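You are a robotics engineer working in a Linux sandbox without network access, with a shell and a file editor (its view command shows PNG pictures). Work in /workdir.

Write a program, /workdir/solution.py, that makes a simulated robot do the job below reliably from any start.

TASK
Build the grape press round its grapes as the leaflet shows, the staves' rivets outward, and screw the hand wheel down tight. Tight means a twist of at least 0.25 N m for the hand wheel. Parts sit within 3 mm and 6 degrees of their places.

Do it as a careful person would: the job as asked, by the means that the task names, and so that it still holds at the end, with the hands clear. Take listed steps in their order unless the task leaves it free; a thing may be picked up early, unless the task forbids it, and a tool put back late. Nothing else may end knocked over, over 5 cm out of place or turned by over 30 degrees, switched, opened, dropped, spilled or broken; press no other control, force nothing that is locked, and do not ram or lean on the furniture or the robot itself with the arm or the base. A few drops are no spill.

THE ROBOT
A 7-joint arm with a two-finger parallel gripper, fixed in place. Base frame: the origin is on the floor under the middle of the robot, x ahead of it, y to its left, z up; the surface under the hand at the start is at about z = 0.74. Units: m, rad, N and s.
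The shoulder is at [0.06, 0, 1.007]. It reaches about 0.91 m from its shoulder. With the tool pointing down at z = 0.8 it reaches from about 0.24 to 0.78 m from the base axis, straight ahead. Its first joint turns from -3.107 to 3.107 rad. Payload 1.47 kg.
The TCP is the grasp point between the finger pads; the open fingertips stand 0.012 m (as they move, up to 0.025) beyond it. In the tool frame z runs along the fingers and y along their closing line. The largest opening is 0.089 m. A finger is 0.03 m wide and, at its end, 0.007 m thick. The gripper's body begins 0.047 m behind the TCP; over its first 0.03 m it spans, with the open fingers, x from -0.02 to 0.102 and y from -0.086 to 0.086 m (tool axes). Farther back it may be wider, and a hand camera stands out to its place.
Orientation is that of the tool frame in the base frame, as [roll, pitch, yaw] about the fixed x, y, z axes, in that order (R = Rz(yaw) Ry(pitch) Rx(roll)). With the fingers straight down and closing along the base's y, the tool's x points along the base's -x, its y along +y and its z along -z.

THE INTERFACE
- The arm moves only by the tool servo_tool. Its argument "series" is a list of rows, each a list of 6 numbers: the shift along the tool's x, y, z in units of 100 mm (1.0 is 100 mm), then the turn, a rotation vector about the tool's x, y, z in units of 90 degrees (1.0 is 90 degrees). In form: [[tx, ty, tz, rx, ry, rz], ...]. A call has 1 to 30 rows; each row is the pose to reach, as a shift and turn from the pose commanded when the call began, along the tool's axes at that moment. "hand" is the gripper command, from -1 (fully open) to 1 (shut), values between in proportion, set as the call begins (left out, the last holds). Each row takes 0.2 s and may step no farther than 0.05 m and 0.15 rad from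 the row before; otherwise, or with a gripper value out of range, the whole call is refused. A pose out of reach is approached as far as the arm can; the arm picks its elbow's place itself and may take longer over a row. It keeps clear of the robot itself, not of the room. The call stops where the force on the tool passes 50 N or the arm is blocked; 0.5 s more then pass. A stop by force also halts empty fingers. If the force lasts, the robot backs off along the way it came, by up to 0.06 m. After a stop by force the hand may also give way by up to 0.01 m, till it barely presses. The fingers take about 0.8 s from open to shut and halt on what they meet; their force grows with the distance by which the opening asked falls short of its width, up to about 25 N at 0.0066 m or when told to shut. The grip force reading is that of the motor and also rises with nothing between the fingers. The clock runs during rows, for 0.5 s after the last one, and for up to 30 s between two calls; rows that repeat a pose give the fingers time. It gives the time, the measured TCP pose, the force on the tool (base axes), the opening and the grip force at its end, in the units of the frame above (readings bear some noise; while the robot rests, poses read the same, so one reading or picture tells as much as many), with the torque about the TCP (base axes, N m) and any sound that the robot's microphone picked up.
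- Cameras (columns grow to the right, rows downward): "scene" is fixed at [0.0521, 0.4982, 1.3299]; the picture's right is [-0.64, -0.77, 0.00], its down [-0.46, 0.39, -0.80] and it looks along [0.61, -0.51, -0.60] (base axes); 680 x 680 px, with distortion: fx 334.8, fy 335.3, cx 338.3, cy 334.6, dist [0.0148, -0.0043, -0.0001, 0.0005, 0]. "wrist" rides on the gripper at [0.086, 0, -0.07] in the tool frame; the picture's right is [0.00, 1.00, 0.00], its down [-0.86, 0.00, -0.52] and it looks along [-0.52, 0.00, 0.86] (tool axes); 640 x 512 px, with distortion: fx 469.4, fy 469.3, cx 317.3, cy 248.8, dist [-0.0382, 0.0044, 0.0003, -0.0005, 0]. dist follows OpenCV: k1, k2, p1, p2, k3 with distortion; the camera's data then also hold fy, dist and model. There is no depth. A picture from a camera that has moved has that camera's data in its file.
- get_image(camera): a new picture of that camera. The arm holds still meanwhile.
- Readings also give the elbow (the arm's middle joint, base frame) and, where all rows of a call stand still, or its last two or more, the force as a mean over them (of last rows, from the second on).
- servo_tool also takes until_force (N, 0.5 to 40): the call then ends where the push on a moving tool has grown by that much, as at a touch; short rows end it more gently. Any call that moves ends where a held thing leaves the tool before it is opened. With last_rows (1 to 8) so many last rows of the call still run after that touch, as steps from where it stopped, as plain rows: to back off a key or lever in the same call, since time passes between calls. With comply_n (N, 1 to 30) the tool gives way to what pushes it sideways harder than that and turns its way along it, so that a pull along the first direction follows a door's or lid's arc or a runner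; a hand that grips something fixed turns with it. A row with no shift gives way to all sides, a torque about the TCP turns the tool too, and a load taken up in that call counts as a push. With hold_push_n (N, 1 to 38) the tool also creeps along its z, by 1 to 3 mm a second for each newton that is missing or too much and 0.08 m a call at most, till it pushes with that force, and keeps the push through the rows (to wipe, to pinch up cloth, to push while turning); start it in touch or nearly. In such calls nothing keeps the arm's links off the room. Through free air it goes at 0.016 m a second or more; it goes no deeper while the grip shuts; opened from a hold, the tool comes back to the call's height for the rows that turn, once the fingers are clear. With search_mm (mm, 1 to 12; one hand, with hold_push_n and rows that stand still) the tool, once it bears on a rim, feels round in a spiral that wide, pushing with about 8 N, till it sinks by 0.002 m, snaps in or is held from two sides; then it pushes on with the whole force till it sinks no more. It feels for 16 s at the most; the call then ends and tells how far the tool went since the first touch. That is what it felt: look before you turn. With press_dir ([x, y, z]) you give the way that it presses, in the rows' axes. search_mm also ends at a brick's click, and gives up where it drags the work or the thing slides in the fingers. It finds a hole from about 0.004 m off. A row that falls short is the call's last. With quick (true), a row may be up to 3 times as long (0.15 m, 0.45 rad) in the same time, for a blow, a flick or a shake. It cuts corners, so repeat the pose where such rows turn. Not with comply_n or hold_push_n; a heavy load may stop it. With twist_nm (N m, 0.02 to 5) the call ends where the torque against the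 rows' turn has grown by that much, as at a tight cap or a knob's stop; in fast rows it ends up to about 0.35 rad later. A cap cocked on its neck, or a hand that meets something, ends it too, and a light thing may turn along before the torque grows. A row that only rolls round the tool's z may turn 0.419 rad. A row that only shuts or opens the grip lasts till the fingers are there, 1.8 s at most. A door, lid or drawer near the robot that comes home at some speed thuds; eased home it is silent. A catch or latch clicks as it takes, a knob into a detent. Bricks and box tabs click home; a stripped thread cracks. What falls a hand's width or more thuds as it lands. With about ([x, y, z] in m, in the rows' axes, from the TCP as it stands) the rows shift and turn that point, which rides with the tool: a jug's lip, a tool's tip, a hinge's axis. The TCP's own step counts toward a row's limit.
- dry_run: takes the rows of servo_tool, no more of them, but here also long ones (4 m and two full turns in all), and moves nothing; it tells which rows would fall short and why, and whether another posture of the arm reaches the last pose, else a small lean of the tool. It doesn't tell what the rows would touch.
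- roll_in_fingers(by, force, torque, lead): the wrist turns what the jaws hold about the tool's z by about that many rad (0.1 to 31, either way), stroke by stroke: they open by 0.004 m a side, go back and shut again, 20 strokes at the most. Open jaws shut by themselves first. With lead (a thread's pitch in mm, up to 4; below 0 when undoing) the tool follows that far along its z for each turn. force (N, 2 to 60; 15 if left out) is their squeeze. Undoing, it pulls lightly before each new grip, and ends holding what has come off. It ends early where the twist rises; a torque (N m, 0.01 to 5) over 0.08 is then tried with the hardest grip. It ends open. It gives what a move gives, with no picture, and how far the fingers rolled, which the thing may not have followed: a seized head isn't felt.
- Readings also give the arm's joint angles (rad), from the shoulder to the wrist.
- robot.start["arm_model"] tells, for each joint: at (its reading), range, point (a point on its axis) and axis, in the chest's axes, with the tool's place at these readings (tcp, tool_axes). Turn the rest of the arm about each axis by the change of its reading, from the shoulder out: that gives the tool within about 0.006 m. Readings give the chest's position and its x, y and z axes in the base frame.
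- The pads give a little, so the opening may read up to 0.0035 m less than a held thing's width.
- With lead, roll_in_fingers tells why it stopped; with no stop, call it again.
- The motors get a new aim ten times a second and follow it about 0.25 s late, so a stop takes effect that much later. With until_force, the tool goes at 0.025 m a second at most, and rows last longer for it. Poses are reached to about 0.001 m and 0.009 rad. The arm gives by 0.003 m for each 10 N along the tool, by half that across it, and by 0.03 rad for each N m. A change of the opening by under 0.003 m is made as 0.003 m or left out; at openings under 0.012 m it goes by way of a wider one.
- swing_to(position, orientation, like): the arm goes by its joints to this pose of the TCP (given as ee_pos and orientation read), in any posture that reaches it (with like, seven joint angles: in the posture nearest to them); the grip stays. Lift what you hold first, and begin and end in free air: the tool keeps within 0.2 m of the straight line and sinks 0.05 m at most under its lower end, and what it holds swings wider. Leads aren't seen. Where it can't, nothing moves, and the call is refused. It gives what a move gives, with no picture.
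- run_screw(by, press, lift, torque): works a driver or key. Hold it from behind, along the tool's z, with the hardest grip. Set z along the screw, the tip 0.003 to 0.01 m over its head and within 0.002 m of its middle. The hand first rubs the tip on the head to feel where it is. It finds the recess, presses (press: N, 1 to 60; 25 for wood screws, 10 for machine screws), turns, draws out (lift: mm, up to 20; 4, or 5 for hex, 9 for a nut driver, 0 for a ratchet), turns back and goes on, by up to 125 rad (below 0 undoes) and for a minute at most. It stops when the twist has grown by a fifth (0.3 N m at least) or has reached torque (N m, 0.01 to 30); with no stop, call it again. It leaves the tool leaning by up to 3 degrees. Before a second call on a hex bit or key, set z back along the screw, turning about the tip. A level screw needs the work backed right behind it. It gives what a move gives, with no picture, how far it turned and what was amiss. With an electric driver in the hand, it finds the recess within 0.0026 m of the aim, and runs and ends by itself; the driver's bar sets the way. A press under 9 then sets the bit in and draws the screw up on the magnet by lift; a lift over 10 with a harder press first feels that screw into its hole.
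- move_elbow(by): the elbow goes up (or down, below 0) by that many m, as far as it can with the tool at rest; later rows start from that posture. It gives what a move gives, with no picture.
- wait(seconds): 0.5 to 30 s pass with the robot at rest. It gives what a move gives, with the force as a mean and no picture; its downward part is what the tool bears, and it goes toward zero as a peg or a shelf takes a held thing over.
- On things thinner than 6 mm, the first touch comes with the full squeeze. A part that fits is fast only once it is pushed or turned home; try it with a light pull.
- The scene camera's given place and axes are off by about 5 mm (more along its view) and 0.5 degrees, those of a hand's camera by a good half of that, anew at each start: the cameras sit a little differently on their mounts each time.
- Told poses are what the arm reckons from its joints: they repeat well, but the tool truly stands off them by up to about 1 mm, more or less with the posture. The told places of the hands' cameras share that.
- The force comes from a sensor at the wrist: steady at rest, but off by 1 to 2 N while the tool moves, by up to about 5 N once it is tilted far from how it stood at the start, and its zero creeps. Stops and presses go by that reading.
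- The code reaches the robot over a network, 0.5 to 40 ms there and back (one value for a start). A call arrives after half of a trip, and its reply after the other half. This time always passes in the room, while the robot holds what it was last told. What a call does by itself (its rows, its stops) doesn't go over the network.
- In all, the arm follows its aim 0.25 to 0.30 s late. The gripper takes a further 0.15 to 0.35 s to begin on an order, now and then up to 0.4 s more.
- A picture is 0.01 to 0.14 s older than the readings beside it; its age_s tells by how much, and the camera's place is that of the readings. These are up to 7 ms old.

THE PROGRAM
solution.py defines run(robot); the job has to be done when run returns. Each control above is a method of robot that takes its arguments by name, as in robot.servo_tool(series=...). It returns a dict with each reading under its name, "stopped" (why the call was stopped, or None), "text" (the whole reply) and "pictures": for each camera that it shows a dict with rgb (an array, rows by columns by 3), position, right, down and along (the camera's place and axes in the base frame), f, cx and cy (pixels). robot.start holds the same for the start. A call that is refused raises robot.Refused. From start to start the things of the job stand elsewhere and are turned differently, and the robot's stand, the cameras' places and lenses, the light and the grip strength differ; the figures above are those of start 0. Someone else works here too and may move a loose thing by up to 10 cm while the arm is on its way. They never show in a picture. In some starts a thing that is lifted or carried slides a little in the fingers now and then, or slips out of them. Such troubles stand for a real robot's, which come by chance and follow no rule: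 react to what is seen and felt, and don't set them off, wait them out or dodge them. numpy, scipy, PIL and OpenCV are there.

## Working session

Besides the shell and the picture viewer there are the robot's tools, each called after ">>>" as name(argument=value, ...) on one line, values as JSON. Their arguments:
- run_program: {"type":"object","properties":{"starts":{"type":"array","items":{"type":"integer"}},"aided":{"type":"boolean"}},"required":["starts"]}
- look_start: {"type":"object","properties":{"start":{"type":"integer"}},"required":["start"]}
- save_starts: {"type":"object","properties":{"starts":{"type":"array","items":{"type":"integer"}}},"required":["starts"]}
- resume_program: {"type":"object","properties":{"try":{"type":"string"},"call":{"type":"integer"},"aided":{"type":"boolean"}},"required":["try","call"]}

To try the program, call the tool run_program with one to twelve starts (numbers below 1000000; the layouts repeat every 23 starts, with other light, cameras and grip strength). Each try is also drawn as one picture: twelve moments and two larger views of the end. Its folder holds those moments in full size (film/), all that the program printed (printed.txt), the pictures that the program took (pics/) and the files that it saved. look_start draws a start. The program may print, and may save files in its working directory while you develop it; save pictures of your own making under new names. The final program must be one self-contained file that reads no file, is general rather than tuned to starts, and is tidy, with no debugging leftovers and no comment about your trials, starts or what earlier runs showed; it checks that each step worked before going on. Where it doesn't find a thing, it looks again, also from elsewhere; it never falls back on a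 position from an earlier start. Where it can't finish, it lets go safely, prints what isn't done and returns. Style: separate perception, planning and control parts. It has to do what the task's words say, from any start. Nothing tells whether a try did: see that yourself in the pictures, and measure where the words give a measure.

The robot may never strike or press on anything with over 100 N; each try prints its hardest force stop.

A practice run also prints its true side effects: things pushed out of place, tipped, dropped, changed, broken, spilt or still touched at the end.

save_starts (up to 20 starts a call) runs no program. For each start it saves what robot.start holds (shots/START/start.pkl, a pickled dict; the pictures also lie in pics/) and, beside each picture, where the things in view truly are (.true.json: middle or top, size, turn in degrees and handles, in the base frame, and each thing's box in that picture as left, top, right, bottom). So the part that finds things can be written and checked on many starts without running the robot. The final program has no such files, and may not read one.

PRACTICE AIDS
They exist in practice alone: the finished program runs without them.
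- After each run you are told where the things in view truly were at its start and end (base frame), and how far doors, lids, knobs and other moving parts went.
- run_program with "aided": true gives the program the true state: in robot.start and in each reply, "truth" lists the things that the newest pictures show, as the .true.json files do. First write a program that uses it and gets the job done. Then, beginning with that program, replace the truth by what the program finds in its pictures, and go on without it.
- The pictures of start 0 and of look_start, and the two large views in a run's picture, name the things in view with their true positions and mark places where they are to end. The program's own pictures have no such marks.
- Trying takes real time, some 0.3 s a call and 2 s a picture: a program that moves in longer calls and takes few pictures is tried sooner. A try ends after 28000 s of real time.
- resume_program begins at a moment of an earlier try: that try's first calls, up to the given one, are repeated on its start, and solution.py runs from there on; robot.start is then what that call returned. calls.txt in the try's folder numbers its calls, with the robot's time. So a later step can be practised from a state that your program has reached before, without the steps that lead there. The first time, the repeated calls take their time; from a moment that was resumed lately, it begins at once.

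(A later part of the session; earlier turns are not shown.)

```bash
cd /workdir && ls && wc -l src/*.py
```

```text
__pycache__
acc.py
blk.py
build.sh
collect.py
data.py
dbg.py
ed.py
ev.sh
exp2head.py
exp3head.py
explib.py
fallen.py
final.py
ih2.py
inhand.py
lg.sh
lifts.py
m0.npy
meas.py
mont.py
mont2.py
off.py
pics
q.py
runs
shots
show.py
solution.py
src
start0
start0model.py
t10.py
t11.py
t12.py
t13.py
t2.py
t3.py
t4.py
t5.py
t5s.py
t6.py
t7.py
t7s.py
t8.py
t9.py
t_plan.py
t_survey.py
v
v1.py
v2.py
v3.py
vt.py
x_c.py
x_drop.py
x_wheel.py
   227 src/a_geometry.py
   305 src/b_parts.py
   552 src/c_perception.py
   119 src/d_kinematics.py
   452 src/e_planning.py
   122 src/f_control.py
   267 src/g_scout.py
   296 src/h_job.py
  2340 total
```

```bash
cd /workdir && cat src/a_*.py src/b_*.py
```

```text
"""Builds the grape press: staves, hoop, half plates, blocks, washer and hand wheel."""
from contextlib import contextmanager
from dataclasses import dataclass, replace
from functools import cached_property, lru_cache
from itertools import chain, islice, product

import cv2
import numpy as np
from scipy import ndimage
from scipy.spatial import ConvexHull
from scipy.spatial.transform import Rotation

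MM = 0.001
X, Y, UP = np.eye(3)


# ======================================================================================
# Geometry
# ======================================================================================

def turn(vector):
    return Rotation.from_rotvec(vector).as_matrix()


def turn_vector(matrix):
    return Rotation.from_matrix(matrix).as_rotvec()


def wrap(angle, period=2 * np.pi):
    return (angle + period / 2) % period - period / 2


def heading(angle):
    return np.array([np.cos(angle), np.sin(angle), 0.0])


def unit(vectors):
    return vectors / np.maximum(np.linalg.norm(vectors, axis=-1, keepdims=True), 1e-12)


class Pose:
    """A rigid transform: axes R (as columns) and origin p."""

    def __init__(self, p=(0, 0, 0), R=None):
        self.p = np.array(p, float)
        self.R = np.eye(3) if R is None else np.array(R, float)

    @staticmethod
    def flat(x, y, z, yaw=0.0):
        return Pose((x, y, z), turn(UP * yaw))

    @staticmethod
    def twist(six):
        return Pose(six[:3], turn(six[3:]))

    def __mul__(self, other):
        return Pose(self.R @ other.p + self.p, self.R @ other.R)

    def __call__(self, points):
        return np.asarray(points, float) @ self.R.T + self.p

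    def inverse(self):
        return Pose(-self.R.T @ self.p, self.R.T)

    def shifted(self, shift):
        return Pose(self.p + shift, self.R)

    def raised(self, height):
        return self.shifted(UP * height)

    @property
    def yaw(self):
        return float(np.arctan2(self.R[1, 0], self.R[0, 0]))

    @property
    def tilt(self):
        return float(np.arccos(min(1.0, abs(self.R[2, 2]))))


def nudged(pose, pivot, six):
    """The pose, shifted and turned about a pivot along the axes of the outer frame."""
    return Pose(pivot) * Pose.twist(six) * Pose(-pivot) * pose


def between(start, goal, share):
    return Pose(start.p + (goal.p - start.p) * share,
                turn(turn_vector(goal.R @ start.R.T) * share) @ start.R)


def near(pose, other, distance, angle):
    return (np.linalg.norm(pose.p - other.p) < distance
            and np.linalg.norm(turn_vector(pose.R @ other.R.T)) < angle)


def circle(radius, count=36, centre=(0, 0), phase=0.0):
    angles = phase + np.arange(count) * 2 * np.pi / count
    return np.column_stack([np.cos(angles), np.sin(angles)]) * radius + centre


def rectangle(x0, x1, y0, y1):
    return np.array([[x0, y0], [x1, y0], [x1, y1], [x0, y1]], float)


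def turned(outline, angle):
    return outline @ turn(UP * angle)[:2, :2].T


def level(outline, z):
    return np.column_stack([outline, np.full(len(outline), z)])


class Solid:
    """A convex body, given by its corners."""

    def __init__(self, corners, colour=None):
        hull = ConvexHull(corners)
        _, first = np.unique(hull.equations.round(5), axis=0, return_index=True)
        self.corners = np.asarray(corners, float)[hull.vertices]
        self.planes = hull.equations[first]
        self.colour = colour

    def distance(self, points):
        """Distance to the farthest face plane; negative inside."""
        return (self.planes[:, :3] @ np.atleast_2d(points).T + self.planes[:, 3:]).max(axis=0)

    def hides(self, points, eye, margin):
        """Whether the sight lines from eye to points cross the body, grown by margin."""
        at_eye = self.planes[:, :3] @ eye + self.planes[:, 3] - margin
        slope = (points - eye) @ self.planes[:, :3].T
        crossing = -at_eye / np.where(np.abs(slope) < 1e-12, 1e-12, slope)
        enter = np.where(slope < 0, crossing, 0.0).max(axis=1)
        leave = np.where(slope >= 0, crossing, 1.0).min(axis=1)
        return enter < np.minimum(leave, 1.0)


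class Shape:
    """A thing in its own frame: coloured convex bodies, and points along its edges.

    Its measures are given in millimetres and kept in metres. What is added takes the colour
    that is set at the time, and covers what was added before when seen from above."""

    def __init__(self, colour=None):
        self.colour = colour
        self.solids = []
        self.edges = np.zeros((0, 4, 3))      # point, direction, normals of the two faces
        self.edge_colours = np.zeros(0, object)

    def add_edge(self, a, b, normal_a, normal_b, spacing=3):
        a, b = np.array(a) * MM, np.array(b) * MM
        count = max(1, int(np.linalg.norm(b - a) / (spacing * MM)))
        rows = [[a + (b - a) * (k + 0.5) / count, unit(b - a), normal_a, normal_b]
                for k in range(count)]
        self.edges = np.concatenate([self.edges, np.array(rows, float)])
        self.edge_colours = np.append(self.edge_colours, [self.colour] * count)

    def add_rim(self, outline, z, facing=1, spacing=3):
        """The edge of a level face; the outline runs anticlockwise round the material."""
        for a, b in zip(outline, np.roll(outline, -1, axis=0)):
            self.add_edge([*a, z], [*b, z], UP * facing, unit(np.cross([*(b - a), 0], UP)), spacing)

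    def add_walls(self, outline, z0, z1):
        """The two rims of an upright wall and the edges between them."""
        self.add_rim(outline, z1)
        self.add_rim(outline, z0, facing=-1)
        steps = np.roll(outline, -1, axis=0) - outline
        normals = unit(np.column_stack([steps[:, 1], -steps[:, 0], np.zeros(len(steps))]))
        for k, corner in enumerate(outline):
            if np.cross(normals[k - 1], normals[k])[2] > 0:
                self.add_edge([*corner, z0], [*corner, z1], normals[k - 1], normals[k])

    def add_hull(self, *corners):
        self.solids.append(Solid(np.vstack(corners) * MM, self.colour))

    def add_body(self, outline, z0, z1):
        self.add_hull(level(outline, z0), level(outline, z1))

    def add_prism(self, outline, z0, z1):
        self.add_body(outline, z0, z1)
        self.add_walls(outline, z0, z1)

    def add_shape(self, other, pose):
        edges = other.edges @ pose.R.T
        edges[:, 0] += pose.p
        self.edges = np.concatenate([self.edges, edges])
        self.edge_colours = np.append(self.edge_colours, other.edge_colours)
        self.solids += [Solid(pose(solid.corners), solid.colour) for solid in other.solids]

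    @cached_property
    def corners(self):
        return np.vstack([solid.corners for solid in self.solids])

    @cached_property
    def middle(self):
        return (self.corners.min(axis=0) + self.corners.max(axis=0)) / 2

    @cached_property
    def half_size(self):
        return np.ptp(self.corners, axis=0) / 2

    @cached_property
    def radius(self):
        return float(np.linalg.norm(self.corners - self.middle, axis=1).max())

    @lru_cache(maxsize=None)
    def surface(self, spacing):
        """Points all over the bodies' faces."""
        points = []
        for solid in self.solids:
            for a, b, c in solid.corners[ConvexHull(solid.corners).simplices]:
                count = int(np.linalg.norm([b - a, c - b, a - c], axis=1).max() / spacing) + 1
                u, v = np.array(np.triu_indices(count + 1))[..., None] / count
                points.append(a + u * (b - a) + (1 - v) * (c - a))
        points = np.vstack(points)
        _, first = np.unique(np.round(points / spacing), axis=0, return_index=True)
        return np.vstack([self.corners, points[first]])

    @cached_property
    def core(self):
        """Points spread through the inside."""
        points = self.middle + self.half_size * np.random.default_rng(0).uniform(-1, 1, (20000, 3))
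        return points[self.distance(points) < -1.2 * MM][:240]

    def hides(self, points, eye, margin):
        return np.any([solid.hides(points, eye, margin) for solid in self.solids], axis=0)

    def distance(self, points):
        return np.min([solid.distance(points) for solid in self.solids], axis=0)


# ======================================================================================
# The parts, their places in the leaflet, and the gripper
# ======================================================================================

TABLE = 0.74
FULL_OPENING = 88.7 * MM
SOCKETS = [Pose((*heading(k * np.pi / 6)[:2] * 69 * MM, 36 * MM), turn(UP * k * np.pi / 6))
           for k in range(12)]
RACK_SLOTS = tuple(Pose((x * MM, y * MM, 12 * MM)) for y in (-29, 29) for x in (-50, 0, 50))


def press_shape():
    """The base with its grapes; the spout points along -x."""
    shape = Shape("red")
    for angle in (0, 2 * np.pi / 3, -2 * np.pi / 3):
        shape.add_body(turned(rectangle(85, 118, -12, 12), angle), 0, 5)
    shape.add_body(rectangle(-135, -100, -5, 5), 20, 35)
    shape.add_hull(level(circle(95), 20), level(circle(108), 40), level(circle(108), 50.6))
    shape.add_rim(circle(108.1, 120), 50.6)
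    shape.colour = "ivory"
    ring = circle(81 / np.cos(np.pi / 12), 12, phase=np.pi / 12)
    shape.add_body(ring, 40, 58.8)
    shape.add_rim(ring, 58.8)
    shape.colour = "purple"
    shape.add_body(circle(55, 18), 58.8, 105.5)
    shape.colour = "steel"
    shape.add_body(circle(6, 12), 105.5, 198)
    return shape


def stave_shape():
    """The rivet is on the +x side, under the shoulder."""
    shape = Shape("oak")
    body, neck = rectangle(-7, 7, -13, 13), rectangle(-7, 2.5, -11.5, 11.5)
    top = rectangle(-7, -1.5, -11, 11)
    shape.add_body(body, 0, 80)
    shape.add_hull(level(neck, 78), level(neck, 101), level(top, 110))
    shape.add_rim(body, 0, facing=-1, spacing=1.5)
    shape.add_rim(top, 110, spacing=3)
    for side in (-1, 1):
        flank = np.array([0, side, 0])
        for x, y, z0, z1 in ((-7, 13, 0, 80), (7, 13, 0, 80), (-7, 11.5, 81, 110), (2.5, 11.5, 81, 101)):
            shape.add_edge((x, y * side, z0), (x, y * side, z1), X * np.sign(x), flank, spacing=5)
        shape.add_edge((2.5, 11.5 * side, 101), (-1.5, 11 * side, 110), (0.91, -2 * side, 0.41), flank, spacing=0.4)
    return shape


def rack_shape(slots=()):
    """A rack with staves in the given slots."""
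    shape = Shape("dark wood")
    shape.add_prism(rectangle(-71, 71, -51, 51), 0, 12)
    for slot in RACK_SLOTS:
        shape.add_body(rectangle(-12.5, 12.5, -18.5, 18.5) + slot.p[:2] / MM, 12, 27)
    for slot in slots:
        shape.add_shape(STAVE.shape, slot)
    return shape


def on_board(outline, depth):
    """Points of the leaflet's board, which leans back along +x."""
    across, up = outline.T
    return np.column_stack([up * 0.5 + depth * 0.866, -across, up * 0.866 - depth * 0.5])


def leaflet_shape():
    shape, board = Shape(), rectangle(-210, 210, 0, 300)
    shape.add_body(rectangle(0, 190, -210, 210), 0, 4)
    shape.add_hull(on_board(board, 0), on_board(board, 4), on_board(board[2:], 4) * (1, 1, 0))
    return shape


def prints_shape():
    """The two lower rows of the leaflet's pictures."""
    shape = Shape("print")
    patches = [circle(28, 12, (x, 50)) for x in (-100, 100)]
    patches += [rectangle(x - 33, x + 33, 100, 127) for x in (-150, -50, 50, 150)]
    for patch in patches:
        shape.add_hull(on_board(patch, 0), on_board(patch, 1))
    return shape


def hoop_shape():
    """The lugs lie along x."""
    shape = Shape("red")
    outer, inner = circle(77.7, 24), circle(73.7, 24)
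    for k in range(24):
        shape.add_body(np.vstack([outer[[k - 1, k]], inner[[k - 1, k]]]), 0, 16)
    for z, facing in ((16, 1), (0, -1)):
        shape.add_rim(circle(77.5, 96), z, facing)
        shape.add_rim(circle(73.5, 96)[::-1], z, facing)
    for angle in (0, np.pi):
        shape.add_prism(turned(rectangle(76, 96, -7, 7), angle), 0, 16)
    return shape


def plate_shape():
    """The straight edge lies along y, the knob on +x."""
    shape = Shape("pale wood")
    angles = np.linspace(-1.55, 1.55, 31)
    bow = np.column_stack([np.cos(angles), np.sin(angles)]) * 59.5
    notch = np.array([[1.2, 8.4], [8.6, 8.4], [8.6, -8.4], [1.2, -8.4]])
    shape.add_body(np.vstack([bow[16:], notch[:2]])[2:], 0, 16)
    shape.add_body(np.vstack([bow[:15], notch[2:]])[np.r_[:13, 15, 16]], 0, 16)
    shape.add_body(np.vstack([bow[2:-2], notch[1:3]]), 0, 16)
    shape.add_walls(np.vstack([bow, notch]), 0, 16)
    shape.add_body(circle(8, 12, (32, 0)), 16, 37)
    return shape


def plain_shape(colour, outline, height, hole=0):
    shape = Shape(colour)
    shape.add_prism(outline, 0, height)
    if hole:
        shape.add_rim(circle(hole, 16)[::-1], height)
        shape.add_rim(circle(hole, 16)[::-1], 0, facing=-1)
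    return shape


def wheel_shape():
    """Six lobes round a hub."""
    shape = Shape("red")
    radii = 25.45 + 2 * np.cos(np.arange(48) * np.pi / 4)[:, None]
    side, top = circle(1, 48) * radii, circle(1, 48) * (radii - 1.75)
    bars = [np.r_[k - 2:k + 3, k + 22:k + 27] for k in (0, 8, 16)]
    for corners in bars + [np.arange(4, 48, 8)]:
        shape.add_hull(level(side[corners], 8.3), level(side[corners], 20.5), level(top[corners], 23))
    shape.add_body(circle(14, 12), 0, 24)
    shape.add_rim(side, 8.3, facing=-1)
    shape.add_rim(side, 20.5)
    shape.add_rim(top, 23)
    shape.add_rim(circle(6.3, 24)[::-1], 24)
    return shape


class Pinch:
    """Where the pads can take a part (millimetres): their lowest point and their closing line.

    It serves while the part's axis `up` points upward: to build the part in, to set it aside
    or to shove it."""

    def __init__(self, point, closing, width, up=UP, cost=0.0, skews=(0,),
                 uses=("build", "aside", "shove")):
        self.pose = Pose(np.array(point) * MM, np.column_stack([np.cross(closing, up), closing, up]))
        self.width, self.cost, self.skews, self.uses = width * MM, cost, skews, uses


def round_pinches(point, width, cost=0.0, count=12):
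    return [Pinch(point, heading(k * np.pi / count), width, cost=cost) for k in range(count)]


class Kind:
    """A sort of thing. It is the same after each of `folds` turns about its z axis, and after
    each of `rolls` turns about its x axis. It may also be laid down with one of `ups` upward."""

    def __init__(self, name, shape, folds, pinches=(), rolls=1, ups=(), colours=None):
        self.name, self.shape, self.folds, self.pinches = name, shape, folds, pinches
        self.rolls, self.ups, self.colours = rolls, ups, colours or [shape.colour]

    def rolled(self, pose, turning):
        """The pose after a turn about the thing's own middle and axes."""
        return pose * nudged(Pose(), self.shape.middle, np.r_[0, 0, 0, turning])

    def right_side_up(self, pose):
        return max((self.rolled(pose, X * k * 2 * np.pi / self.rolls) for k in range(self.rolls)),
                   key=lambda same: same.R[2, 2])

    def settled(self, pose):
        """The nearest pose in which it rests flat on the table."""
        up = max((*pose.R.T, *-pose.R.T), key=lambda axis: axis[2])
        pose = nudged(pose, pose(self.shape.middle), np.r_[0, 0, 0, np.cross(up, UP)])
        return pose.raised(TABLE - pose(self.shape.corners)[:, 2].min())

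    def resting(self, up):
        """The pose in which it rests over the origin with that axis upward."""
        axes = turn(np.cross(up, UP) * np.pi / 2)
        return Pose(UP * (np.abs(up) @ self.shape.half_size) - axes @ self.shape.middle, axes)


SKEWS = (0, 0.35, -0.35, 0.7, -0.7)       # a block turns to the pads as they close

PRESS = Kind("press", press_shape(), 1, colours=["red", "purple"])
LEAFLET = Kind("leaflet", leaflet_shape(), 1)
PRINTS = Kind("leaflet's pictures", prints_shape(), 1)
RACK = Kind("rack", rack_shape(), 2)
STAVE = Kind("stave", stave_shape(), 1,
             [Pinch((-2.25, 0, 85), X, 9.5), Pinch((-2.25, 0, 91), X, 9.5, cost=0.6)]
             + [Pinch((0, 0, z), closing, width, up, cost=1.0, uses=["aside"])
                for closing, width in ((X, 14), (Y, 26))
                for z, up in ((62, UP), (35, UP), (48, -UP), (22, -UP))]
             + [Pinch(UP * z - up * depth, closing, width, up, cost=abs(z - 62) / 40, uses=["aside"])
                for z in (62, 48, 76, 30, 14)
                for closing, width, depth, ups in ((Y, 26, 4.5, (X, -X)), (X, 14, 5, (Y, -Y)))
                for up in ups],
             ups=(X, -X, Y, -Y))
HOOP = Kind("hoop", hoop_shape(), 2,
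            [Pinch(heading(angle) * 74.7 + UP * 2.5, heading(angle), 5.5)
             for angle in np.radians([*range(30, 151, 15), *range(210, 331, 15)])]
            + [Pinch((x, 0, 3), Y, 14, uses=["shove"]) for x in (-94, 94)], rolls=2)
PLATE = Kind("half plate", plate_shape(), 1,
             round_pinches((32, 0, 19), 16) + round_pinches((32, 0, 24), 16, cost=0.5))
BLOCK = Kind("dark block", plain_shape("dark wood", rectangle(-44, 44, -12, 12), 24), 2,
             [Pinch((0, 0, 4), Y, 24, skews=SKEWS)]
             + [Pinch((x, 0, 12.3), Y, 24, cost=0.5) for x in (-28.3, 28.3)], rolls=4)
BRIDGE = Kind("cross block", plain_shape("pale wood", rectangle(-42, 42, -18, 18), 22, 7.5), 2,
              [Pinch((0, 0, 4), Y, 36, skews=SKEWS)]
              + [Pinch((x, 0, 4), Y, 36, cost=1.0) for x in (-20, 20)], rolls=2)
WASHER = Kind("washer", plain_shape("brass", circle(17.2, 32), 15, 6.8), 24,
              round_pinches((0, 0, 3), 34), rolls=2)
WHEEL = Kind("hand wheel", wheel_shape(), 6, round_pinches((0, 0, 3), 52, count=36))


@lru_cache(maxsize=None)
def stocked_rack(slots):
    return Kind("rack", rack_shape(slots), 1, colours=["dark wood", "oak"])


@dataclass
class Step:
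    """A step of the leaflet: parts of one kind and their places in the press's frame."""
    kind: Kind
    places: list
    entry: float = 0.0        # height over its place at which the part meets what guides it
    drop: float = 0.0         # how far it may sink by itself once it is let go
    lean: float = 1.0         # how far the tool may lean as it sets the part
    tipped: bool = False      # whether its far end is set down first
    lead_in: float = 0.0      # how far along its x it keeps aside as it enters
    slack: float = 2.2 * MM   # how far off its place it may be seen
    slide: float = 20 * MM    # how far it may have slid in the fingers
    spins: bool = False       # whether any turn about its axis will do


def on_axis(z, yaw=0.0, x=0):
    return Pose.flat(x * MM, 0, z * MM, yaw)


STEPS = [
    Step(STAVE, SOCKETS, entry=23 * MM, drop=12 * MM, lean=0.4, slack=5 * MM),
    Step(HOOP, [on_axis(116, np.pi / 2)], entry=30 * MM, drop=33 * MM, lean=0.25, slack=3.2 * MM,
         slide=5 * MM),
    Step(PLATE, [on_axis(105.5, side * np.pi / 2) for side in (1, -1)], entry=41 * MM,
         lead_in=-2 * MM, slack=2.8 * MM),
    Step(BLOCK, [on_axis(121.5, np.pi / 2, x) for x in (25, -25)], drop=15 * MM, lean=0.25,
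         tipped=True),
    Step(BRIDGE, [on_axis(145.5)], entry=52.5 * MM, lean=0.55, slack=3.2 * MM),
    Step(WASHER, [on_axis(167.5)], entry=30.5 * MM, lean=0.55, slack=3.2 * MM, spins=True),
    Step(WHEEL, [on_axis(182.5)], entry=15.5 * MM, lean=0.01, slack=3.2 * MM, spins=True),
]


class Thing:
    """One thing in the room. A stave in its rack knows the rack and its slot there."""

    def __init__(self, kind, pose, rack=None, slot=None):
        self.kind, self.pose, self.rack, self.slot = kind, pose, rack, slot
        self.place = None         # its place in the press, once it is there
        self.failed_holds = []

    @property
    def shape(self):
        return self.kind.shape

    @property
    def middle(self):
        return self.pose(self.shape.middle)


def fingertip(opening):
    """How far the fingertips stand beyond the TCP; the fingers swing on links."""
    return np.sqrt((55 * MM) ** 2 - (opening / 2 - 9 * MM) ** 2) - 30 * MM


@lru_cache(maxsize=None)
def finger_shape(opening_mm):
    """Both fingers in the tool frame."""
    shape, half, tip = Shape(), opening_mm / 2, fingertip(opening_mm * MM) / MM
    for side in (-1, 1):
        def section(thickness, z):
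            return level(rectangle(-15, 15, side * half, side * (half + thickness)), z)
        shape.add_hull(section(7, tip), section(7, tip - 20))
        shape.add_hull(section(7, tip - 12), section(14, tip - 22), section(20, tip - 38),
                       section(20, tip - 61))
    return shape


@lru_cache(maxsize=None)
def gripper_points(opening_mm):
    """Points all over the fingers, their links, the body and the camera, in the tool frame."""
    body, half, tip = Shape(), opening_mm / 2, fingertip(opening_mm * MM) / MM
    for side in (-1, 1):
        body.add_hull(level(rectangle(-15, 15, side * half, side * (half + 20)), tip - 38),
                      level(rectangle(-15, 15, side * half, side * (half + 42)), tip - 61),
                      level(rectangle(-15, 15, side * 10, side * max(half + 30, 48)), -77))
    body.add_body(rectangle(-20, 20, -45, 45), -77, -47)
    body.add_body(rectangle(20, 102, -25, 25), -100, -47)
    body.add_body(rectangle(-42, 42, -55, 55), -150, -77)
    return np.vstack([finger_shape(opening_mm).surface(3 * MM), body.surface(8 * MM)])


@lru_cache(maxsize=500)
def bounds(shape, pose):
    """The lower and upper corners of an upright box round the shape."""
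    corners = pose(shape.corners)
    return corners.min(axis=0), corners.max(axis=0)
```

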